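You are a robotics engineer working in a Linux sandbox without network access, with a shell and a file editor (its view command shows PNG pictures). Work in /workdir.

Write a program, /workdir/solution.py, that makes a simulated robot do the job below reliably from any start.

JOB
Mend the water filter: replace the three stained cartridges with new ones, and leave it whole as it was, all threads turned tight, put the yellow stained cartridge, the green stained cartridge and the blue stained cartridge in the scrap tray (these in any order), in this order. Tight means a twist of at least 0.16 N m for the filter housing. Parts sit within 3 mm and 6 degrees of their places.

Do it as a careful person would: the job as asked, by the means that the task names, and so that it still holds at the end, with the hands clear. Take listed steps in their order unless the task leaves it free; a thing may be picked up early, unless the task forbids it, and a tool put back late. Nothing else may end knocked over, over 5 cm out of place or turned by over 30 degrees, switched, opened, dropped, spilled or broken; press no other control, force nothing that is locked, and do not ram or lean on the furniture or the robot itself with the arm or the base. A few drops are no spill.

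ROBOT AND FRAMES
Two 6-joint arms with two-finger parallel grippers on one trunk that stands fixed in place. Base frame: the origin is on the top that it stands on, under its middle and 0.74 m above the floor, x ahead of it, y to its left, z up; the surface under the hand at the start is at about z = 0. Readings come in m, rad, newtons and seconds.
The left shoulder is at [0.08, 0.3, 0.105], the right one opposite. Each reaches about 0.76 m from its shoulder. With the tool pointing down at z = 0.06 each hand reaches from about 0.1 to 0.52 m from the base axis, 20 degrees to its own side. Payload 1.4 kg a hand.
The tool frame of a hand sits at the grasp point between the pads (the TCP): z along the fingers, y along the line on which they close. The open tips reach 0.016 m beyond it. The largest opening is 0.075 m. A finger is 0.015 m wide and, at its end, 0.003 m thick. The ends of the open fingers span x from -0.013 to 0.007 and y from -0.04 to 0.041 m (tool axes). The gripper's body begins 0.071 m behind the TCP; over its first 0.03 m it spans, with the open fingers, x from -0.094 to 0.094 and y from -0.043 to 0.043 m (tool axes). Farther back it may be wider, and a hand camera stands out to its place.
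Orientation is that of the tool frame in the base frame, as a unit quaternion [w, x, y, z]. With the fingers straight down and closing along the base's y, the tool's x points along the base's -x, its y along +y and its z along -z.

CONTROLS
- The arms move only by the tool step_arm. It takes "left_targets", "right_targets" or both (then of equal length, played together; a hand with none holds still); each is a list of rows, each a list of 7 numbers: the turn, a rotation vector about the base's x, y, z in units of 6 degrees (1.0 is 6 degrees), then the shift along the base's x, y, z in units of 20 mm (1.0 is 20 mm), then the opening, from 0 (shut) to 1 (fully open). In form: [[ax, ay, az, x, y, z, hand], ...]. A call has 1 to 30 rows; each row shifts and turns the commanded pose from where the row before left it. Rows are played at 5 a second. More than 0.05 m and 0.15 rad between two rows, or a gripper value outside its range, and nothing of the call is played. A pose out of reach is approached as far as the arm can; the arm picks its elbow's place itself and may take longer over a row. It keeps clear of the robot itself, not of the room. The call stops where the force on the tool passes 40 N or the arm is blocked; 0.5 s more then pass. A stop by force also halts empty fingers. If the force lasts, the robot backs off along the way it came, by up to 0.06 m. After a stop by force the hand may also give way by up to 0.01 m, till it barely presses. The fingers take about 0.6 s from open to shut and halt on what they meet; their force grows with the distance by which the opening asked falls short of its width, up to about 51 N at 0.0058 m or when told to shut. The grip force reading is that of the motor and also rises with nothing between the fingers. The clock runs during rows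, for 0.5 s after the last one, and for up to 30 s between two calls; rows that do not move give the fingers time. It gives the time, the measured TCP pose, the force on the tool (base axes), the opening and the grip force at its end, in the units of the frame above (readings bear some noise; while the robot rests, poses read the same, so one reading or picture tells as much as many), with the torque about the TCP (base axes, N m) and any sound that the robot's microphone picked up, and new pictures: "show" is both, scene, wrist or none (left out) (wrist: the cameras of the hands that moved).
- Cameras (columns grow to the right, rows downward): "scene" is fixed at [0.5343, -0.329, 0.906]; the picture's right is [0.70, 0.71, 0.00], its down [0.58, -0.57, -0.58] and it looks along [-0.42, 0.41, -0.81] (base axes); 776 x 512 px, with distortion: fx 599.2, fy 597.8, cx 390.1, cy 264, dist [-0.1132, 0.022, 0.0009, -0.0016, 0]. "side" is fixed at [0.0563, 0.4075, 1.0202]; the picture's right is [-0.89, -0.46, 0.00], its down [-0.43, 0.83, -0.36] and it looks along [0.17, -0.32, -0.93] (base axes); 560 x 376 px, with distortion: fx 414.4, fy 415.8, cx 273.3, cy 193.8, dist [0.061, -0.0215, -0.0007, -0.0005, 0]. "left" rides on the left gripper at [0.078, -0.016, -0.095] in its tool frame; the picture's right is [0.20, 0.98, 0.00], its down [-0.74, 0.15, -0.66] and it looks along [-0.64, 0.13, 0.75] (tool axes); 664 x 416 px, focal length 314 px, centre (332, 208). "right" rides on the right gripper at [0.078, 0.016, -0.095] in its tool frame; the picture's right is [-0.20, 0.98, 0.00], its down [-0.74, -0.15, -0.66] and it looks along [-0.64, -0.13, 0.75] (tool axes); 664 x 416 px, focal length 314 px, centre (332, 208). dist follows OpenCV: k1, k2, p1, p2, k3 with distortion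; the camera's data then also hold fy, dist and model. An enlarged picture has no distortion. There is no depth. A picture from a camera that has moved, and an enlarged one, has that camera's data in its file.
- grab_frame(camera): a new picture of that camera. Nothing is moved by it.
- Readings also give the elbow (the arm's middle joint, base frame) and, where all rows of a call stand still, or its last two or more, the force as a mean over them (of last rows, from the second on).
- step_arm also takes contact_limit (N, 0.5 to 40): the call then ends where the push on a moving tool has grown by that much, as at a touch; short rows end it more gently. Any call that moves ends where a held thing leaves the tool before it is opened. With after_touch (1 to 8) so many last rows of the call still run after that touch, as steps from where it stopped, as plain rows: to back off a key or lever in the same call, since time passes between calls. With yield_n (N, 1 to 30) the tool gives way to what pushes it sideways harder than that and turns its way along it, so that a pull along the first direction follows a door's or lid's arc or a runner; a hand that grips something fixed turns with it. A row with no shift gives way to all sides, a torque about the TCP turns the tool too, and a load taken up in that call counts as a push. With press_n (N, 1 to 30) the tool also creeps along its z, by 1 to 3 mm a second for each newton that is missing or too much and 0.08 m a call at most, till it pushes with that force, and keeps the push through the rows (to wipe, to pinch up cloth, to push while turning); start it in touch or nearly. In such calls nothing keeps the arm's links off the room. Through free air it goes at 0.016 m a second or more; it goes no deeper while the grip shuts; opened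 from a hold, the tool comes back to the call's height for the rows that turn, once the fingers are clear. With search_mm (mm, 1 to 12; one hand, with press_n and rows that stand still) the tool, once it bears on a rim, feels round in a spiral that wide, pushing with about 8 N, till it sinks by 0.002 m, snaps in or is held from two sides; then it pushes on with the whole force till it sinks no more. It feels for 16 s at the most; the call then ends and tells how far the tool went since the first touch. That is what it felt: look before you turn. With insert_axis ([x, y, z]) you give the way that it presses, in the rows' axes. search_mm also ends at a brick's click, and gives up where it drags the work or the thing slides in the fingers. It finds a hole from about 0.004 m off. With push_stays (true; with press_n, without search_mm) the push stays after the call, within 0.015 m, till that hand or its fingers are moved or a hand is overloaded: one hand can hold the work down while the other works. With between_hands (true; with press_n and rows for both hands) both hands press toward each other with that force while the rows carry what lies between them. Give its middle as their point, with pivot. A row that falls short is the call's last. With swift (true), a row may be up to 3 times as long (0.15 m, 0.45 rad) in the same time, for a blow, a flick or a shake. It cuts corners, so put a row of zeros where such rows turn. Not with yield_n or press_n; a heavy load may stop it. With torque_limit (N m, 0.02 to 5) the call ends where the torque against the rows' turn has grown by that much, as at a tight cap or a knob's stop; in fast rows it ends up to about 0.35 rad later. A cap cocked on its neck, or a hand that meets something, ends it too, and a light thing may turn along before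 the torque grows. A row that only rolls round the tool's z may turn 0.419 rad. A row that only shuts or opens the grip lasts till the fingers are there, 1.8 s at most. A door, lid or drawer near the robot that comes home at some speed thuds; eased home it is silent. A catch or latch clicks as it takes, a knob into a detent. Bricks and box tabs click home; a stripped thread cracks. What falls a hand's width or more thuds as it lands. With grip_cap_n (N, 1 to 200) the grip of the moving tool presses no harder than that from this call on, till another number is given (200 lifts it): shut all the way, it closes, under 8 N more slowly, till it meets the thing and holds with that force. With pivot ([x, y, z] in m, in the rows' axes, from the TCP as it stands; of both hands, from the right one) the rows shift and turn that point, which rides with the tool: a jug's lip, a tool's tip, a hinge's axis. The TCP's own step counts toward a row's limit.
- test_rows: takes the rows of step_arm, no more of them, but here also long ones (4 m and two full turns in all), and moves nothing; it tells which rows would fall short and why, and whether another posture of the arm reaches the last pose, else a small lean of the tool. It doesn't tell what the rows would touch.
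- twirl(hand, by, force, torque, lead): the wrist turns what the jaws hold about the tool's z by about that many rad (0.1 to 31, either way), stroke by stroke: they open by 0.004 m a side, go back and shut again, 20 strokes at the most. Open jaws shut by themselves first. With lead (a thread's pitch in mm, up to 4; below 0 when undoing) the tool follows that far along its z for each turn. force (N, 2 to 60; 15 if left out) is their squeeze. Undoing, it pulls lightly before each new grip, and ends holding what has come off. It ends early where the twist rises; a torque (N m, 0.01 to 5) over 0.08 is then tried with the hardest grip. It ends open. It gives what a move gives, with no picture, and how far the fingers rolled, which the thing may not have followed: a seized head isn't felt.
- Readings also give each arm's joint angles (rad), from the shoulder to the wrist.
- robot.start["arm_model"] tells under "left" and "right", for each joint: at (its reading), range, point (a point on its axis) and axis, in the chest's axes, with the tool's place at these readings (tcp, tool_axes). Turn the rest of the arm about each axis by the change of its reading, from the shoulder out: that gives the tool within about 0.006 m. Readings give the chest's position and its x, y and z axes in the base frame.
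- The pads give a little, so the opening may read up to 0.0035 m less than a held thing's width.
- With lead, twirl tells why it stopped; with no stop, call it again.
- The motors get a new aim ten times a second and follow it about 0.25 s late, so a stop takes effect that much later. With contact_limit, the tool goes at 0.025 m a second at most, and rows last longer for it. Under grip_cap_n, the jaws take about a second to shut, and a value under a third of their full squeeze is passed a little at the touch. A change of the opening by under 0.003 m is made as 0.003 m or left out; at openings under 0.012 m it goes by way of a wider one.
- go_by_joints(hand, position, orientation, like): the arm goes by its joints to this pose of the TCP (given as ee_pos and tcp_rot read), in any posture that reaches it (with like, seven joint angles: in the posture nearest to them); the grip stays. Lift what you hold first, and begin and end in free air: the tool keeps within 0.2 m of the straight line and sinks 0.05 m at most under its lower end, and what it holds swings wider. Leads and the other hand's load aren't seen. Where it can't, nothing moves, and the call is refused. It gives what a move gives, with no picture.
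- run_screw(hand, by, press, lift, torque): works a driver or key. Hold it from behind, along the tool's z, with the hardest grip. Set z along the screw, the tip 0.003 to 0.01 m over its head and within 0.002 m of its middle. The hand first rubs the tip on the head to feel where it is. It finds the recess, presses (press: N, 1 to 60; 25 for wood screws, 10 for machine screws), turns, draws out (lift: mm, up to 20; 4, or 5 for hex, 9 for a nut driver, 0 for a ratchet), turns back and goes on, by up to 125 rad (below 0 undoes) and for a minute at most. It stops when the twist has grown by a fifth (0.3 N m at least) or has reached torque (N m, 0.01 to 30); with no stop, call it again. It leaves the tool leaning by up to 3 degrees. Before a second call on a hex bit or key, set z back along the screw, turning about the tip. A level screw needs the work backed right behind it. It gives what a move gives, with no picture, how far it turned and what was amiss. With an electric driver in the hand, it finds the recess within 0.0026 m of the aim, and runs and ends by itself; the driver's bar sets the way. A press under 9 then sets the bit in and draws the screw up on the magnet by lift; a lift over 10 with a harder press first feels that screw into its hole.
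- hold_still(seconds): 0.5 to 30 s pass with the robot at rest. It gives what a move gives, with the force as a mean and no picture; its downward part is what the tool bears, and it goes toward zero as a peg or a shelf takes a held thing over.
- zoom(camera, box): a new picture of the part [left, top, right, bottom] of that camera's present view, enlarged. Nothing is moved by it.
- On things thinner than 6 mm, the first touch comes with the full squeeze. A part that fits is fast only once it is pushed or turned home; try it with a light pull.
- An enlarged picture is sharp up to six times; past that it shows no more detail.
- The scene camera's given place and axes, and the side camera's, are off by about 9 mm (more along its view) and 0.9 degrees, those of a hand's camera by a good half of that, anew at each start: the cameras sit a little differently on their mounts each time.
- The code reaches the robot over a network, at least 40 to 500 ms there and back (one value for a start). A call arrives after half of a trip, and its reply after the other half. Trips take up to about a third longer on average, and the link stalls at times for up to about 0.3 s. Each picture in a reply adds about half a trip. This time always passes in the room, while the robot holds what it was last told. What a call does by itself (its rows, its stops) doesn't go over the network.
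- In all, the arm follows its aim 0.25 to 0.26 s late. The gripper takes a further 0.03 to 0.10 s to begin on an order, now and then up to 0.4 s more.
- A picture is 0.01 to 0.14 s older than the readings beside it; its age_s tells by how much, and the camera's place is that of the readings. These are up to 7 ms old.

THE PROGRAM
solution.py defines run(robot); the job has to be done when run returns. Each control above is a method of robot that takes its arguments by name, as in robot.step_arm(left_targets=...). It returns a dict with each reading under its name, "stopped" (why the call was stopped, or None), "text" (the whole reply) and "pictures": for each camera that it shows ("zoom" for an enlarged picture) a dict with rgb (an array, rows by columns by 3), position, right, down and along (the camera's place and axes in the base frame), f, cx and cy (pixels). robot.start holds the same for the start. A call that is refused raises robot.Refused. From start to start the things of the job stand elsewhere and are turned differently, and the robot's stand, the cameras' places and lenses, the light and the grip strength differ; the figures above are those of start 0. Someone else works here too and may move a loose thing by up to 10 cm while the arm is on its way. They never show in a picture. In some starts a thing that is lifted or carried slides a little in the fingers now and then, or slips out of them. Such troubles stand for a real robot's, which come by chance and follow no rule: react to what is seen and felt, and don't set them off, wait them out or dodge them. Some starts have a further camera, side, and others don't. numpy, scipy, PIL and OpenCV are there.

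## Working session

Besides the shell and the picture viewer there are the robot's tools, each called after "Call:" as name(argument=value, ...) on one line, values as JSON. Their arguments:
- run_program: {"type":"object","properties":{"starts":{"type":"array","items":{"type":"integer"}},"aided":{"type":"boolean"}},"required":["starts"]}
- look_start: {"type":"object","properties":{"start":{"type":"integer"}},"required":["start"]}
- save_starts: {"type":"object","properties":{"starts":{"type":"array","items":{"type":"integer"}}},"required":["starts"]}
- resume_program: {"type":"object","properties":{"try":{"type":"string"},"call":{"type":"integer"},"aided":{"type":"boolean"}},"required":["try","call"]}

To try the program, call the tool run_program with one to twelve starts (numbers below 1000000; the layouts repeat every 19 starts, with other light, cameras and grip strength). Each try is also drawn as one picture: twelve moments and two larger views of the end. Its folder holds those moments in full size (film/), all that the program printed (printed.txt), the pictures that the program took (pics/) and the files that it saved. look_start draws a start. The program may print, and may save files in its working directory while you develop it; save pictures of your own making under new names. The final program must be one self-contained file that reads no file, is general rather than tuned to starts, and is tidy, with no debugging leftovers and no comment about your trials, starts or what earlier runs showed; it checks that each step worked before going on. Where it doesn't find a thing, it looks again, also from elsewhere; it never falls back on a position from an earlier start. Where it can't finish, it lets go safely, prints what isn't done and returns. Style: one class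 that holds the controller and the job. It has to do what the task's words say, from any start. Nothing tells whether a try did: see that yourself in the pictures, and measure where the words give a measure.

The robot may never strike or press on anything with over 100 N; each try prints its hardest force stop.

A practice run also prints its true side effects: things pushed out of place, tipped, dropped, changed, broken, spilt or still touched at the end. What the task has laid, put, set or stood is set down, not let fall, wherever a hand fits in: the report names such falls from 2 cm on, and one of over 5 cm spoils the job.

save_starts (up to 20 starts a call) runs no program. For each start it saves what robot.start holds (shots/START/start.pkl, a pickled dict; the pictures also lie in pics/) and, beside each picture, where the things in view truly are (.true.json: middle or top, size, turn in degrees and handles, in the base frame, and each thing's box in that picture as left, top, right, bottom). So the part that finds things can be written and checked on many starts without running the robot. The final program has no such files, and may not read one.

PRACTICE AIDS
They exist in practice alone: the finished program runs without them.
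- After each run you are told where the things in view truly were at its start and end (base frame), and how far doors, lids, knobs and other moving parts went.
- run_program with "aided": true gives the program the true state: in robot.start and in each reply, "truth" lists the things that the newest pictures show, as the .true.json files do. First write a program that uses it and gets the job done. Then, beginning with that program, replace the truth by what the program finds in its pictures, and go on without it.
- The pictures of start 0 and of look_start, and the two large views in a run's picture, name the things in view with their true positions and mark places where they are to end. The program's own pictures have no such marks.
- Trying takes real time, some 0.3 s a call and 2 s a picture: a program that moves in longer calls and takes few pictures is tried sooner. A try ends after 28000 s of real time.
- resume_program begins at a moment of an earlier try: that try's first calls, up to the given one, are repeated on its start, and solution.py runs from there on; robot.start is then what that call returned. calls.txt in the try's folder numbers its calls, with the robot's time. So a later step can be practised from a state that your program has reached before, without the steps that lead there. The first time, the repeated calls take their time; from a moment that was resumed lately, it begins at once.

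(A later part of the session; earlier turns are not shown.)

Call:
run_program(starts=[205,206,207,208,209,210,211,212,213,214,215,216])

```text
start 205: the program ran to its end; ended at 1565 s after 782 calls; force stops 0; side effects: none; picture: runs/058_start205/film.png
truly, at the start (base frame, m): filter cartridge middle [0.357, -0.311, 0.048], turned 134.0 degrees; filter cartridge middle [0.281, -0.319, 0.048], turned 117.0 degrees; filter cartridge middle [0.182, -0.075, 0.048], turned -156.0 degrees; filter housing middle [0.395, 0.187, 0.093], turned -90.0 degrees; filter housing middle [0.395, 0.092, 0.093], turned -90.0 degrees; filter housing middle [0.395, -0.003, 0.093], turned -90.0 degrees; stained cartridge middle [0.395, 0.187, 0.082], turned -90.0 degrees; stained cartridge middle [0.395, 0.092, 0.082], turned -90.0 degrees; stained cartridge middle [0.395, -0.003, 0.082], turned -90.0 degrees; filter scrap top [0.345, 0.365, 0.004], turned -90.0 degrees; scrap tray middle [0.345, 0.365, 0.02], turned -90.0 degrees; leaflet middle [0.596, 0.269, 0.133], turned -98.0 degrees; filter base middle [0.395, 0.065, 0.085], turned -90.0 degrees; limiter ring middle [0.255, -0.485, 0.005], turned -90.0 degrees; swivel spout middle [0.395, -0.563, 0.052], turned 0.0 degrees; spout rest middle [0.395, -0.563, 0.023], turned 0.0 degrees
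truly, at the end (base frame, m): filter cartridge middle [0.394, 0.188, 0.082], turned -157.0 degrees; filter cartridge middle [0.394, 0.093, 0.082], turned -148.0 degrees; filter cartridge middle [0.394, -0.003, 0.082], turned -125.0 degrees; filter housing middle [0.394, 0.188, 0.093], turned 122.0 degrees; filter housing middle [0.394, 0.093, 0.093], turned 141.0 degrees; filter housing middle [0.394, -0.002, 0.093], turned -59.0 degrees; stained cartridge middle [0.307, 0.332, 0.052], turned 9.0 degrees; stained cartridge middle [0.381, 0.403, 0.052], turned -31.0 degrees; stained cartridge middle [0.293, 0.406, 0.052], turned -33.0 degrees; filter scrap top [0.345, 0.365, 0.004], turned -90.0 degrees; limiter ring middle [0.255, -0.485, 0.005], turned -90.0 degrees; glide ring middle [0.255, -0.575, 0.004], turned -90.0 degrees; foot ring middle [0.255, -0.675, 0.006], turned -90.0 degrees; swivel spout middle [0.395, -0.563, 0.052], turned 0.0 degrees; scrap tray middle [0.345, 0.365, 0.02], turned -90.0 degrees; spout rest middle [0.395, -0.563, 0.023], turned 0.0 degrees
The job is done.

start 206: the program ran to its end; ended at 1748 s after 868 calls; force stops 0; side effects: none; picture: runs/058_start206/film.png
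truly, at the start (base frame, m): filter cartridge middle [0.442, -0.309, 0.048], turned 11.0 degrees; filter cartridge middle [0.279, -0.364, 0.048], turned 22.0 degrees; filter cartridge middle [0.239, -0.214, 0.048], turned 28.0 degrees; filter housing middle [0.345, 0.037, 0.093], turned -90.0 degrees; filter housing middle [0.345, -0.058, 0.093], turned -90.0 degrees; filter housing middle [0.345, -0.153, 0.093], turned -90.0 degrees; stained cartridge middle [0.345, 0.037, 0.082], turned -90.0 degrees; stained cartridge middle [0.345, -0.058, 0.082], turned -90.0 degrees; stained cartridge middle [0.345, -0.153, 0.082], turned -90.0 degrees; filter scrap top [0.295, 0.215, 0.004], turned -90.0 degrees; leaflet middle [0.557, 0.245, 0.133], turned -84.0 degrees; scrap tray middle [0.295, 0.215, 0.02], turned -90.0 degrees; filter base middle [0.345, -0.085, 0.085], turned -90.0 degrees; limiter ring middle [0.205, -0.635, 0.005], turned -90.0 degrees; swivel spout middle [0.345, -0.713, 0.052], turned 0.0 degrees; spout rest middle [0.345, -0.713, 0.023], turned 0.0 degrees
truly, at the end (base frame, m): filter cartridge middle [0.334, 0.036, 0.082], turned 41.0 degrees; filter cartridge middle [0.338, -0.059, 0.082], turned 101.0 degrees; filter cartridge middle [0.342, -0.154, 0.082], turned -4.0 degrees; filter housing middle [0.335, 0.036, 0.093], turned 72.0 degrees; filter housing middle [0.338, -0.059, 0.093], turned 93.0 degrees; filter housing middle [0.342, -0.154, 0.093], turned 94.0 degrees; stained cartridge middle [0.304, 0.198, 0.052], turned -13.0 degrees; stained cartridge middle [0.354, 0.253, 0.052], turned -20.0 degrees; stained cartridge middle [0.249, 0.254, 0.052], turned 36.0 degrees; filter scrap top [0.295, 0.215, 0.004], turned -90.0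 degrees; limiter ring middle [0.205, -0.635, 0.005], turned -90.0 degrees; glide ring middle [0.205, -0.725, 0.004], turned -90.0 degrees; swivel spout middle [0.345, -0.713, 0.052], turned 0.0 degrees; spout rest middle [0.345, -0.713, 0.023], turned 0.0 degrees; foot ring middle [0.205, -0.825, 0.006], turned -90.0 degrees; scrap tray middle [0.295, 0.215, 0.02], turned -90.0 degrees
Setback: the left arm was stopped in row 7 (left hand): the held thing left the tool; the commanded pose is now the measured one.
The job is done.

start 207: the program ran to its end; ended at 1532 s after 711 calls; force stops 0; side effects: none; picture: runs/058_start207/film.png
truly, at the start (base frame, m): filter cartridge middle [0.239, 0.11, 0.048], turned 77.0 degrees; filter cartridge middle [0.39, -0.245, 0.048], turned -142.0 degrees; filter cartridge middle [0.231, -0.206, 0.048], turned 94.0 degrees; filter housing middle [0.395, 0.187, 0.093], turned -90.0 degrees; filter housing middle [0.395, 0.092, 0.093], turned -90.0 degrees; filter housing middle [0.395, -0.003, 0.093], turned -90.0 degrees; stained cartridge middle [0.395, 0.187, 0.082], turned -90.0 degrees; stained cartridge middle [0.395, 0.092, 0.082], turned -90.0 degrees; stained cartridge middle [0.395, -0.003, 0.082], turned -90.0 degrees; filter scrap top [0.345, 0.365, 0.004], turned -90.0 degrees; scrap tray middle [0.345, 0.365, 0.02], turned -90.0 degrees; leaflet middle [0.588, 0.286, 0.133], turned -89.0 degrees; filter base middle [0.395, 0.065, 0.085], turned -90.0 degrees; limiter ring middle [0.255, -0.485, 0.005], turned -90.0 degrees; swivel spout middle [0.395, -0.563, 0.052], turned 0.0 degrees; spout rest middle [0.395, -0.563, 0.023], turned 0.0 degrees
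truly, at the end (base frame, m): filter cartridge middle [0.395, 0.187, 0.082], turned 80.0 degrees; filter cartridge middle [0.395, 0.092, 0.082], turned -139.0 degrees; filter cartridge middle [0.395, -0.003, 0.082], turned 99.0 degrees; filter housing middle [0.395, 0.187, 0.093], turned 134.0 degrees; filter housing middle [0.395, 0.092, 0.093], turned -174.0 degrees; filter housing middle [0.395, -0.003, 0.093], turned 14.0 degrees; stained cartridge middle [0.3, 0.331, 0.052], turned 6.0 degrees; stained cartridge middle [0.389, 0.403, 0.052], turned -29.0 degrees; stained cartridge middle [0.299, 0.406, 0.052], turned 19.0 degrees; filter scrap top [0.345, 0.365, 0.004], turned -90.0 degrees; limiter ring middle [0.255, -0.485, 0.005], turned -90.0 degrees; glide ring middle [0.255, -0.575, 0.004], turned -90.0 degrees; foot ring middle [0.255, -0.675, 0.006], turned -90.0 degrees; swivel spout middle [0.395, -0.563, 0.052], turned 0.0 degrees; spout rest middle [0.395, -0.563, 0.023], turned 0.0 degrees; scrap tray middle [0.345, 0.365, 0.02], turned -90.0 degrees
The job is done.

start 208: the program ran to its end; ended at 1568 s after 669 calls; force stops 0; side effects: none; picture: runs/058_start208/film.png
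truly, at the start (base frame, m): filter cartridge middle [0.062, -0.134, 0.048], turned 23.0 degrees; filter cartridge middle [0.207, -0.192, 0.048], turned 156.0 degrees; filter cartridge middle [0.272, -0.337, 0.048], turned 136.0 degrees; filter housing middle [0.295, 0.137, 0.093], turned -90.0 degrees; filter housing middle [0.295, 0.042, 0.093], turned -90.0 degrees; filter housing middle [0.295, -0.053, 0.093], turned -90.0 degrees; stained cartridge middle [0.295, 0.137, 0.082], turned -90.0 degrees; stained cartridge middle [0.295, 0.042, 0.082], turned -90.0 degrees; stained cartridge middle [0.295, -0.053, 0.082], turned -90.0 degrees; filter scrap top [0.245, 0.315, 0.004], turned -90.0 degrees; leaflet middle [0.508, 0.291, 0.133], turned -91.0 degrees; scrap tray middle [0.245, 0.315, 0.02], turned -90.0 degrees; filter base middle [0.295, 0.015, 0.085], turned -90.0 degrees; swivel spout middle [0.295, -0.613, 0.052], turned 0.0 degrees; spout rest middle [0.295, -0.613, 0.023], turned 0.0 degrees; limiter ring middle [0.155, -0.535, 0.005], turned -90.0 degrees
truly, at the end (base frame, m): filter cartridge middle [0.295, 0.138, 0.082], turned 90.0 degrees; filter cartridge middle [0.295, 0.043, 0.082], turned -131.0 degrees; filter cartridge middle [0.295, -0.052, 0.082], turned -171.0 degrees; filter housing middle [0.294, 0.138, 0.093], turned 147.0 degrees; filter housing middle [0.294, 0.043, 0.093], turned 149.0 degrees; filter housing middle [0.295, -0.052, 0.093], turned 88.0 degrees; stained cartridge middle [0.227, 0.281, 0.052], turned 155.0 degrees; stained cartridge middle [0.279, 0.349, 0.052], turned -31.0 degrees; stained cartridge middle [0.189, 0.35, 0.052], turned 11.0 degrees; filter scrap top [0.245, 0.315, 0.004], turned -90.0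 degrees; limiter ring middle [0.155, -0.535, 0.005], turned -90.0 degrees; glide ring middle [0.155, -0.625, 0.004], turned -90.0 degrees; swivel spout middle [0.295, -0.613, 0.052], turned 0.0 degrees; spout rest middle [0.295, -0.613, 0.023], turned 0.0 degrees; foot ring middle [0.155, -0.725, 0.006], turned -90.0 degrees; scrap tray middle [0.245, 0.315, 0.02], turned -90.0 degrees
Setback: the housing of the yellow station is still on its thread.
The job is done.

start 209: the program ran to its end; ended at 1540 s after 727 calls; force stops 0; side effects: none; picture: runs/058_start209/film.png
truly, at the start (base frame, m): filter cartridge middle [0.19, -0.15, 0.048], turned 37.0 degrees; filter cartridge middle [0.292, -0.246, 0.048], turned 110.0 degrees; filter cartridge middle [0.126, -0.02, 0.048], turned 104.0 degrees; filter housing middle [0.345, 0.187, 0.093], turned -90.0 degrees; filter housing middle [0.345, 0.092, 0.093], turned -90.0 degrees; filter housing middle [0.345, -0.003, 0.093], turned -90.0 degrees; stained cartridge middle [0.345, 0.187, 0.082], turned -90.0 degrees; stained cartridge middle [0.345, 0.092, 0.082], turned -90.0 degrees; stained cartridge middle [0.345, -0.003, 0.082], turned -90.0 degrees; filter scrap top [0.295, 0.365, 0.004], turned -90.0 degrees; leaflet middle [0.542, 0.257, 0.133], turned -94.0 degrees; scrap tray middle [0.295, 0.365, 0.02], turned -90.0 degrees; filter base middle [0.345, 0.065, 0.085], turned -90.0 degrees; swivel spout middle [0.345, -0.563, 0.052], turned 0.0 degrees; spout rest middle [0.345, -0.563, 0.023], turned 0.0 degrees; glide ring middle [0.205, -0.575, 0.004], turned -90.0 degrees
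truly, at the end (base frame, m): filter cartridge middle [0.345, 0.188, 0.082], turned 77.0 degrees; filter cartridge middle [0.345, 0.093, 0.082], turned 166.0 degrees; filter cartridge middle [0.344, -0.002, 0.082], turned 114.0 degrees; filter housing middle [0.345, 0.188, 0.093], turned 134.0 degrees; filter housing middle [0.345, 0.093, 0.093], turned 144.0 degrees; filter housing middle [0.345, -0.002, 0.093], turned -50.0 degrees; stained cartridge middle [0.246, 0.329, 0.052], turned 14.0 degrees; stained cartridge middle [0.331, 0.401, 0.052], turned -18.0 degrees; stained cartridge middle [0.244, 0.404, 0.052], turned -23.0 degrees; filter scrap top [0.295, 0.365, 0.004], turned -90.0 degrees; limiter ring middle [0.205, -0.485, 0.005], turned -90.0 degrees; glide ring middle [0.205, -0.575, 0.004], turned -90.0 degrees; swivel spout middle [0.345, -0.563, 0.052], turned 0.0 degrees; foot ring middle [0.205, -0.675, 0.006], turned -90.0 degrees; spout rest middle [0.345, -0.563, 0.023], turned 0.0 degrees; scrap tray middle [0.295, 0.365, 0.02], turned -90.0 degrees
The job is done.

start 210: the program ran to its end; ended at 1504 s after 740 calls; force stops 0; side effects: none; picture: runs/058_start210/film.png
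truly, at the start (base frame, m): filter cartridge middle [0.259, 0.043, 0.048], turned 10.0 degrees; filter cartridge middle [0.297, -0.224, 0.048], turned -59.0 degrees; filter cartridge middle [0.325, -0.327, 0.048], turned 46.0 degrees; filter housing middle [0.395, 0.187, 0.093], turned -90.0 degrees; filter housing middle [0.395, 0.092, 0.093], turned -90.0 degrees; filter housing middle [0.395, -0.003, 0.093], turned -90.0 degrees; stained cartridge middle [0.395, 0.187, 0.082], turned -90.0 degrees; stained cartridge middle [0.395, 0.092, 0.082], turned -90.0 degrees; stained cartridge middle [0.395, -0.003, 0.082], turned -90.0 degrees; filter scrap top [0.345, 0.365, 0.004], turned -90.0 degrees; scrap tray middle [0.345, 0.365, 0.02], turned -90.0 degrees; leaflet middle [0.6, 0.35, 0.133], turned -96.0 degrees; filter base middle [0.395, 0.065, 0.085], turned -90.0 degrees; limiter ring middle [0.255, -0.485, 0.005], turned -90.0 degrees; swivel spout middle [0.395, -0.563, 0.052], turned 0.0 degrees; spout rest middle [0.395, -0.563, 0.023], turned 0.0 degrees
truly, at the end (base frame, m): filter cartridge middle [0.394, 0.188, 0.082], turned 24.0 degrees; filter cartridge middle [0.394, 0.093, 0.082], turned -70.0 degrees; filter cartridge middle [0.394, -0.002, 0.082], turned 48.0 degrees; filter housing middle [0.395, 0.187, 0.093], turned 142.0 degrees; filter housing middle [0.395, 0.092, 0.093], turned 140.0 degrees; filter housing middle [0.395, -0.003, 0.093], turned 89.0 degrees; stained cartridge middle [0.328, 0.332, 0.052], turned -168.0 degrees; stained cartridge middle [0.384, 0.399, 0.052], turned -25.0 degrees; stained cartridge middle [0.299, 0.405, 0.052], turned 28.0 degrees; filter scrap top [0.345, 0.365, 0.004], turned -90.0 degrees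; limiter ring middle [0.255, -0.485, 0.005], turned -90.0 degrees; glide ring middle [0.255, -0.575, 0.004], turned -90.0 degrees; foot ring middle [0.255, -0.675, 0.006], turned -90.0 degrees; swivel spout middle [0.395, -0.563, 0.052], turned 0.0 degrees; scrap tray middle [0.345, 0.365, 0.02], turned -90.0 degrees; spout rest middle [0.395, -0.563, 0.023], turned 0.0 degrees
Setback: the left arm was stopped in row 8 (left hand): the held thing left the tool; the commanded pose is now the measured one.
The job is done.

start 211: the program ran to its end; ended at 1659 s after 789 calls; force stops 0; side effects: none; picture: runs/058_start211/film.png
truly, at the start (base frame, m): filter cartridge middle [0.367, -0.162, 0.048], turned -99.0 degrees; filter cartridge middle [0.18, 0.095, 0.048], turned 138.0 degrees; filter cartridge middle [0.252, -0.311, 0.048], turned 164.0 degrees; filter housing middle [0.395, 0.187, 0.093], turned -90.0 degrees; filter housing middle [0.395, 0.092, 0.093], turned -90.0 degrees; filter housing middle [0.395, -0.003, 0.093], turned -90.0 degrees; stained cartridge middle [0.395, 0.187, 0.082], turned -90.0 degrees; stained cartridge middle [0.395, 0.092, 0.082], turned -90.0 degrees; stained cartridge middle [0.395, -0.003, 0.082], turned -90.0 degrees; filter scrap top [0.345, 0.365, 0.004], turned -90.0 degrees; scrap tray middle [0.345, 0.365, 0.02], turned -90.0 degrees; leaflet middle [0.616, 0.325, 0.133], turned -90.0 degrees; filter base middle [0.395, 0.065, 0.085], turned -90.0 degrees; limiter ring middle [0.255, -0.485, 0.005], turned -90.0 degrees; swivel spout middle [0.395, -0.563, 0.052], turned 0.0 degrees; spout rest middle [0.395, -0.563, 0.023], turned 0.0 degrees
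truly, at the end (base frame, m): filter cartridge middle [0.395, 0.188, 0.082], turned -93.0 degrees; filter cartridge middle [0.395, 0.093, 0.082], turned 143.0 degrees; filter cartridge middle [0.394, -0.002, 0.082], turned -160.0 degrees; filter housing middle [0.395, 0.188, 0.093], turned 143.0 degrees; filter housing middle [0.395, 0.093, 0.093], turned -39.0 degrees; filter housing middle [0.395, -0.002, 0.093], turned 93.0 degrees; stained cartridge middle [0.293, 0.332, 0.052], turned -2.0 degrees; stained cartridge middle [0.382, 0.406, 0.052], turned -29.0 degrees; stained cartridge middle [0.299, 0.407, 0.052], turned 4.0 degrees; limiter ring middle [0.255, -0.485, 0.005], turned -90.0 degrees; glide ring middle [0.255, -0.575, 0.004], turned -90.0 degrees; foot ring middle [0.255, -0.675, 0.006], turned -90.0 degrees; swivel spout middle [0.395, -0.563, 0.052], turned 0.0 degrees; scrap tray middle [0.345, 0.365, 0.02], turned -90.0 degrees; spout rest middle [0.395, -0.563, 0.023], turned 0.0 degrees
Setback: the left arm was stopped in row 11 (left hand): the held thing left the tool; the commanded pose is now the measured one.
Setback: the left arm was stopped in row 7 (left hand): the held thing left the tool; the commanded pose is now the measured one.
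The job is done.

start 212: the program ran to its end; ended at 1804 s after 812 calls; force stops 0; side effects: none; picture: runs/058_start212/film.png
truly, at the start (base frame, m): filter cartridge middle [0.091, -0.17, 0.048], turned 76.0 degrees; filter cartridge middle [0.25, -0.198, 0.048], turned 90.0 degrees; filter cartridge middle [0.194, 0.018, 0.048], turned -71.0 degrees; filter housing middle [0.345, 0.137, 0.093], turned -90.0 degrees; filter housing middle [0.345, 0.042, 0.093], turned -90.0 degrees; filter housing middle [0.345, -0.053, 0.093], turned -90.0 degrees; stained cartridge middle [0.345, 0.137, 0.082], turned -90.0 degrees; stained cartridge middle [0.345, 0.042, 0.082], turned -90.0 degrees; stained cartridge middle [0.345, -0.053, 0.082], turned -90.0 degrees; filter scrap top [0.295, 0.315, 0.004], turned -90.0 degrees; leaflet middle [0.55, 0.249, 0.133], turned -83.0 degrees; scrap tray middle [0.295, 0.315, 0.02], turned -90.0 degrees; filter base middle [0.345, 0.015, 0.085], turned -90.0 degrees; limiter ring middle [0.205, -0.535, 0.005], turned -90.0 degrees; swivel spout middle [0.345, -0.613, 0.052], turned 0.0 degrees; spout rest middle [0.345, -0.613, 0.023], turned 0.0 degrees
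truly, at the end (base frame, m): filter cartridge middle [0.344, 0.138, 0.082], turned 150.0 degrees; filter cartridge middle [0.344, 0.043, 0.082], turned 168.0 degrees; filter cartridge middle [0.344, -0.053, 0.082], turned -68.0 degrees; filter housing middle [0.344, 0.137, 0.093], turned 114.0 degrees; filter housing middle [0.344, 0.042, 0.093], turned 126.0 degrees; filter housing middle [0.345, -0.053, 0.093], turned 50.0 degrees; stained cartridge middle [0.281, 0.283, 0.052], turned -73.0 degrees; stained cartridge middle [0.339, 0.356, 0.052], turned 6.0 degrees; stained cartridge middle [0.247, 0.352, 0.052], turned 66.0 degrees; filter scrap top [0.295, 0.315, 0.004], turned -90.0 degrees; limiter ring middle [0.205, -0.535, 0.005], turned -90.0 degrees; glide ring middle [0.205, -0.625, 0.004], turned -90.0 degrees; swivel spout middle [0.345, -0.613, 0.052], turned 0.0 degrees; spout rest middle [0.345, -0.613, 0.023], turned 0.0 degrees; scrap tray middle [0.295, 0.315, 0.02], turned -90.0 degrees; foot ring middle [0.205, -0.725, 0.006], turned -90.0 degrees
The job is done.

start 213: the program ran to its end; ended at 1546 s after 747 calls; force stops 0; side effects: none; picture: runs/058_start213/film.png
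truly, at the start (base frame, m): filter cartridge middle [0.374, -0.21, 0.048], turned -74.0 degrees; filter cartridge middle [0.28, -0.221, 0.048], turned 107.0 degrees; filter cartridge middle [0.171, 0.106, 0.048], turned 104.0 degrees; filter housing middle [0.345, 0.137, 0.093], turned -90.0 degrees; filter housing middle [0.345, 0.042, 0.093], turned -90.0 degrees; filter housing middle [0.345, -0.053, 0.093], turned -90.0 degrees; stained cartridge middle [0.345, 0.137, 0.082], turned -90.0 degrees; stained cartridge middle [0.345, 0.042, 0.082], turned -90.0 degrees; stained cartridge middle [0.345, -0.053, 0.082], turned -90.0 degrees; filter scrap top [0.295, 0.315, 0.004], turned -90.0 degrees; leaflet middle [0.536, 0.306, 0.133], turned -96.0 degrees; scrap tray middle [0.295, 0.315, 0.02], turned -90.0 degrees; filter base middle [0.345, 0.015, 0.085], turned -90.0 degrees; limiter ring middle [0.205, -0.535, 0.005], turned -90.0 degrees; swivel spout middle [0.345, -0.613, 0.052], turned 0.0 degrees; spout rest middle [0.345, -0.613, 0.023], turned 0.0 degrees
truly, at the end (base frame, m): filter cartridge middle [0.345, 0.138, 0.082], turned -96.0 degrees; filter cartridge middle [0.345, 0.043, 0.082], turned 155.0 degrees; filter cartridge middle [0.345, -0.052, 0.082], turned 147.0 degrees; filter housing middle [0.345, 0.137, 0.093], turned 173.0 degrees; filter housing middle [0.345, 0.042, 0.093], turned 147.0 degrees; filter housing middle [0.345, -0.053, 0.093], turned 98.0 degrees; stained cartridge middle [0.284, 0.283, 0.052], turned 16.0 degrees; stained cartridge middle [0.333, 0.352, 0.052], turned 17.0 degrees; stained cartridge middle [0.242, 0.354, 0.052], turned 88.0 degrees; filter scrap top [0.295, 0.315, 0.004], turned -90.0 degrees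; limiter ring middle [0.205, -0.535, 0.005], turned -90.0 degrees; glide ring middle [0.205, -0.625, 0.004], turned -90.0 degrees; swivel spout middle [0.345, -0.613, 0.052], turned 0.0 degrees; scrap tray middle [0.295, 0.315, 0.02], turned -90.0 degrees; spout rest middle [0.345, -0.613, 0.023], turned 0.0 degrees; foot ring middle [0.205, -0.725, 0.006], turned -90.0 degrees
The job is done.

start 214: the program ran to its end; ended at 1741 s after 728 calls; force stops 0; side effects: none; picture: runs/058_start214/film.png
truly, at the start (base frame, m): filter cartridge middle [0.301, -0.309, 0.048], turned 45.0 degrees; filter cartridge middle [0.19, -0.178, 0.048], turned -60.0 degrees; filter cartridge middle [0.165, 0.015, 0.048], turned 107.0 degrees; filter housing middle [0.395, 0.187, 0.093], turned -90.0 degrees; filter housing middle [0.395, 0.092, 0.093], turned -90.0 degrees; filter housing middle [0.395, -0.003, 0.093], turned -90.0 degrees; stained cartridge middle [0.395, 0.187, 0.082], turned -90.0 degrees; stained cartridge middle [0.395, 0.092, 0.082], turned -90.0 degrees; stained cartridge middle [0.395, -0.003, 0.082], turned -90.0 degrees; filter scrap top [0.345, 0.365, 0.004], turned -90.0 degrees; scrap tray middle [0.345, 0.365, 0.02], turned -90.0 degrees; leaflet middle [0.593, 0.321, 0.133], turned -86.0 degrees; filter base middle [0.395, 0.065, 0.085], turned -90.0 degrees; limiter ring middle [0.255, -0.485, 0.005], turned -90.0 degrees; swivel spout middle [0.395, -0.563, 0.052], turned 0.0 degrees; spout rest middle [0.395, -0.563, 0.023], turned 0.0 degrees
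truly, at the end (base frame, m): filter cartridge middle [0.395, 0.187, 0.082], turned 94.0 degrees; filter cartridge middle [0.395, 0.093, 0.082], turned -43.0 degrees; filter cartridge middle [0.394, -0.003, 0.082], turned 113.0 degrees; filter housing middle [0.395, 0.187, 0.093], turned 153.0 degrees; filter housing middle [0.395, 0.092, 0.093], turned 142.0 degrees; filter housing middle [0.395, -0.003, 0.093], turned 86.0 degrees; stained cartridge middle [0.327, 0.329, 0.052], turned -45.0 degrees; stained cartridge middle [0.374, 0.401, 0.052], turned -39.0 degrees; stained cartridge middle [0.298, 0.403, 0.052], turned 18.0 degrees; filter scrap top [0.345, 0.365, 0.004], turned -90.0 degrees; limiter ring middle [0.255, -0.485, 0.005], turned -90.0 degrees; glide ring middle [0.255, -0.575, 0.004], turned -90.0 degrees; foot ring middle [0.255, -0.675, 0.006], turned -90.0 degrees; swivel spout middle [0.395, -0.563, 0.052], turned 0.0 degrees; scrap tray middle [0.345, 0.365, 0.02], turned -90.0 degrees; spout rest middle [0.395, -0.563, 0.023], turned 0.0 degrees
The job is done.

start 215: the program ran to its end; ended at 1655 s after 720 calls; force stops 0; side effects: none; picture: runs/058_start215/film.png
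truly, at the start (base frame, m): filter cartridge middle [0.252, -0.287, 0.048], turned 8.0 degrees; filter cartridge middle [0.236, 0.038, 0.048], turned -170.0 degrees; filter cartridge middle [0.234, -0.103, 0.048], turned -11.0 degrees; filter housing middle [0.395, 0.187, 0.093], turned -90.0 degrees; filter housing middle [0.395, 0.092, 0.093], turned -90.0 degrees; filter housing middle [0.395, -0.003, 0.093], turned -90.0 degrees; stained cartridge middle [0.395, 0.187, 0.082], turned -90.0 degrees; stained cartridge middle [0.395, 0.092, 0.082], turned -90.0 degrees; stained cartridge middle [0.395, -0.003, 0.082], turned -90.0 degrees; filter scrap top [0.345, 0.365, 0.004], turned -90.0 degrees; scrap tray middle [0.345, 0.365, 0.02], turned -90.0 degrees; leaflet middle [0.588, 0.302, 0.133], turned -89.0 degrees; filter base middle [0.395, 0.065, 0.085], turned -90.0 degrees; swivel spout middle [0.395, -0.563, 0.052], turned 0.0 degrees; spout rest middle [0.395, -0.563, 0.023], turned 0.0 degrees; glide ring middle [0.255, -0.575, 0.004], turned -90.0 degrees
truly, at the end (base frame, m): filter cartridge middle [0.394, 0.187, 0.082], turned 58.0 degrees; filter cartridge middle [0.395, 0.092, 0.082], turned -178.0 degrees; filter cartridge middle [0.395, -0.003, 0.082], turned 12.0 degrees; filter housing middle [0.395, 0.187, 0.093], turned 132.0 degrees; filter housing middle [0.395, 0.092, 0.093], turned 107.0 degrees; filter housing middle [0.395, -0.003, 0.093], turned 84.0 degrees; stained cartridge middle [0.333, 0.331, 0.052], turned -86.0 degrees; stained cartridge middle [0.408, 0.401, 0.052], turned -15.0 degrees; stained cartridge middle [0.3, 0.403, 0.052], turned 12.0 degrees; filter scrap top [0.345, 0.365, 0.004], turned -90.0 degrees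; limiter ring middle [0.255, -0.485, 0.005], turned -90.0 degrees; glide ring middle [0.255, -0.575, 0.004], turned -90.0 degrees; foot ring middle [0.255, -0.675, 0.006], turned -90.0 degrees; swivel spout middle [0.395, -0.563, 0.052], turned 0.0 degrees; scrap tray middle [0.345, 0.365, 0.02], turned -90.0 degrees; spout rest middle [0.395, -0.563, 0.023], turned 0.0 degrees
The job is done.

start 216: the program ran to its end; ended at 1518 s after 704 calls; force stops 0; side effects: none; picture: runs/058_start216/film.png
truly, at the start (base frame, m): filter cartridge middle [0.286, 0.055, 0.048], turned 136.0 degrees; filter cartridge middle [0.351, -0.257, 0.048], turned -168.0 degrees; filter cartridge middle [0.109, -0.155, 0.048], turned -135.0 degrees; filter housing middle [0.395, 0.287, 0.093], turned -90.0 degrees; filter housing middle [0.395, 0.192, 0.093], turned -90.0 degrees; filter housing middle [0.395, 0.097, 0.093], turned -90.0 degrees; stained cartridge middle [0.395, 0.287, 0.082], turned -90.0 degrees; stained cartridge middle [0.395, 0.192, 0.082], turned -90.0 degrees; stained cartridge middle [0.395, 0.097, 0.082], turned -90.0 degrees; filter scrap top [0.345, 0.465, 0.004], turned -90.0 degrees; filter base middle [0.395, 0.165, 0.085], turned -90.0 degrees; swivel spout middle [0.395, -0.463, 0.052], turned 0.0 degrees; scrap tray middle [0.345, 0.465, 0.02], turned -90.0 degrees; limiter ring middle [0.255, -0.385, 0.005], turned -90.0 degrees; spout rest middle [0.395, -0.463, 0.023], turned 0.0 degrees; leaflet middle [0.601, 0.487, 0.133], turned -83.0 degrees
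truly, at the end (base frame, m): filter cartridge middle [0.395, 0.287, 0.082], turned 75.0 degrees; filter cartridge middle [0.394, 0.192, 0.082], turned -92.0 degrees; filter cartridge middle [0.395, 0.097, 0.082], turned -30.0 degrees; filter housing middle [0.395, 0.287, 0.093], turned 165.0 degrees; filter housing middle [0.395, 0.192, 0.093], turned 123.0 degrees; filter housing middle [0.395, 0.097, 0.093], turned 74.0 degrees; stained cartridge middle [0.299, 0.436, 0.052], turned -74.0 degrees; stained cartridge middle [0.387, 0.504, 0.052], turned 1.0 degrees; stained cartridge middle [0.297, 0.512, 0.052], turned 13.0 degrees; glide ring middle [0.255, -0.475, 0.004], turned -90.0 degrees; foot ring middle [0.255, -0.575, 0.006], turned -90.0 degrees; limiter ring middle [0.255, -0.385, 0.005], turned -90.0 degrees; scrap tray middle [0.345, 0.465, 0.02], turned -90.0 degrees; swivel spout middle [0.395, -0.463, 0.052], turned 0.0 degrees; spout rest middle [0.395, -0.463, 0.023], turned 0.0 degrees
The job is done.
```

View /workdir/runs/058_start206/film.png

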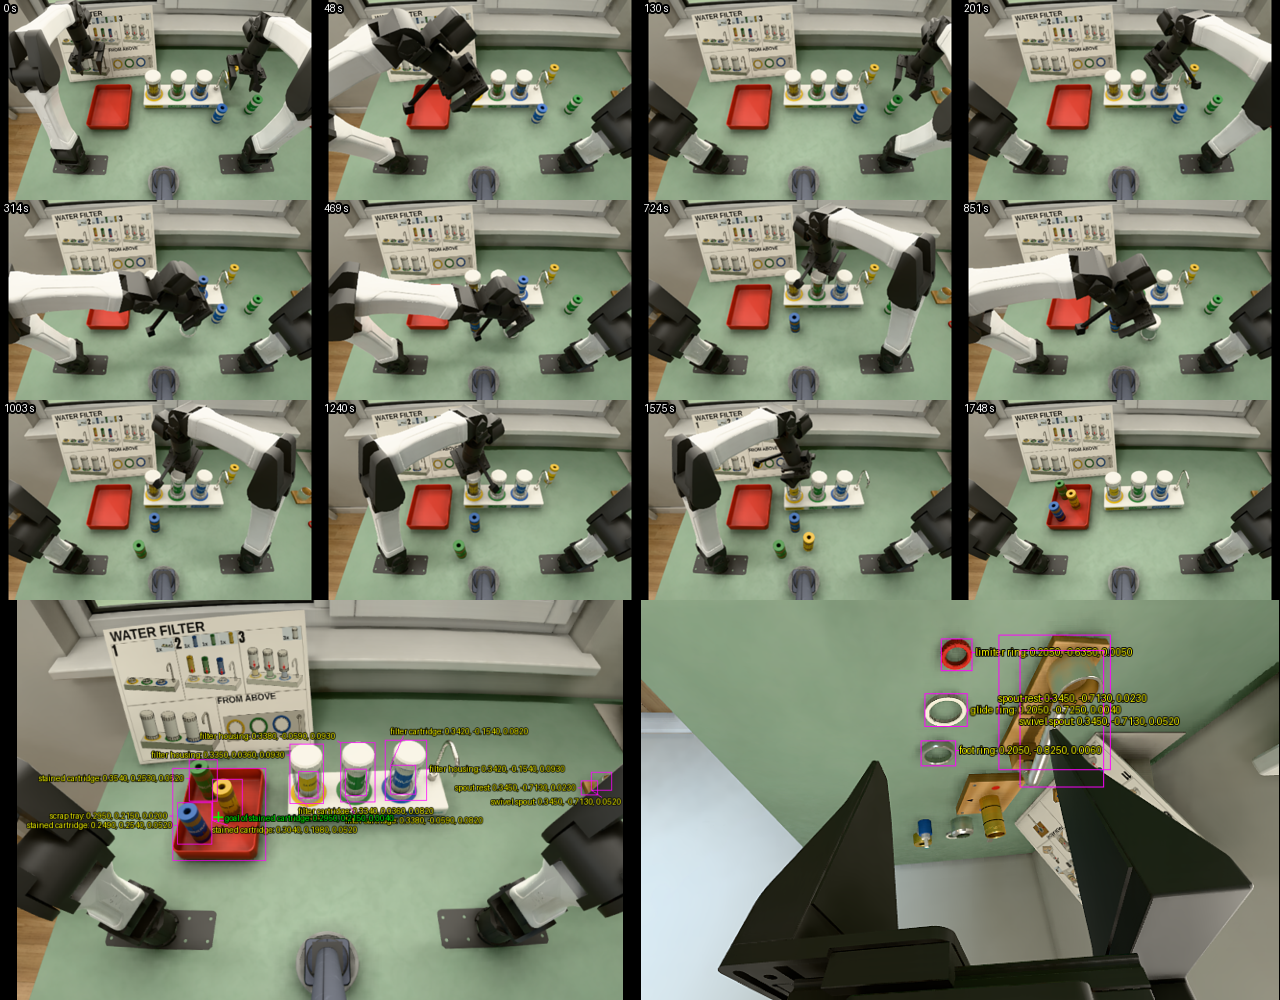

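```bash
cd /workdir; cp solution.py dev/final_053.py; ls runs/058_start206; cat runs/058_start206/printed.txt; head -c 1500 runs/058_start206/calls.txt; ls runs/058_start206/pics | wc -l
```

```text
calls.txt
film
film.png
pics
printed.txt
solution.py
Setback: the left arm was stopped in row 7 (left hand): the held thing left the tool; the commanded pose is now the measured one.
The job is done.
1 0.8 s go_by_joints
2 3.0 s step_arm
3 3.8 s go_by_joints
4 5.8 s step_arm
5 6.6 s go_by_joints
6 10.8 s step_arm
7 11.6 s go_by_joints
8 15.8 s step_arm
9 15.9 s grab_frame
10 16.0 s grab_frame
11 17.1 s zoom
12 18.3 s zoom
13 18.7 s grab_frame
14 18.8 s grab_frame
15 18.9 s zoom
16 19.6 s zoom
17 20.9 s go_by_joints
18 27.5 s step_arm
19 28.9 s step_arm
20 28.9 s grab_frame
21 34.2 s step_arm
22 34.3 s grab_frame
23 38.6 s step_arm
24 38.7 s grab_frame
25 42.8 s step_arm
26 42.8 s grab_frame
27 47.8 s step_arm
28 47.9 s grab_frame
29 50.7 s step_arm
30 50.8 s grab_frame
31 57.5 s step_arm
32 58.3 s go_by_joints
33 64.9 s step_arm
34 65.7 s step_arm
35 65.8 s grab_frame
36 71.8 s step_arm
37 71.9 s grab_frame
38 76.0 s step_arm
39 76.0 s grab_frame
40 79.7 s step_arm
41 79.8 s grab_frame
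42 83.1 s step_arm
43 83.2 s grab_frame
44 88.7 s step_arm
45 88.8 s grab_frame
46 95.3 s step_arm
47 95.3 s grab_frame
48 95.5 s grab_frame
49 97.9 s go_by_joints
50 104.4 s step_arm
51 105.4 s step_arm
52 105.5 s grab_frame
53 112.7 s step_arm
54 113.7 s step_arm
55 113.8 s grab_frame
56 113.9 s grab_frame
57 114.4 s zoom
58 114.7 s zoom
59 115.3 s zoom
60 115.6 s zoom
61 116.2 s zoom
62 116.5 s zoom
63 117.7 s go_by_joints
64 122.9 s step_arm
65 123.0 s grab_frame
66 127.0 s step_arm
67 127.2 s grab_frame
68 129.6 s step_arm
69 129.7 s grab_frame
70 134.7 s step_arm
71 134.8 s grab_frame
72 137.3 s step_arm
73 137.3 s grab_frame
74 138.8 s step_arm
75 140.4 s step_arm
76 141.8 s step_arm350
```

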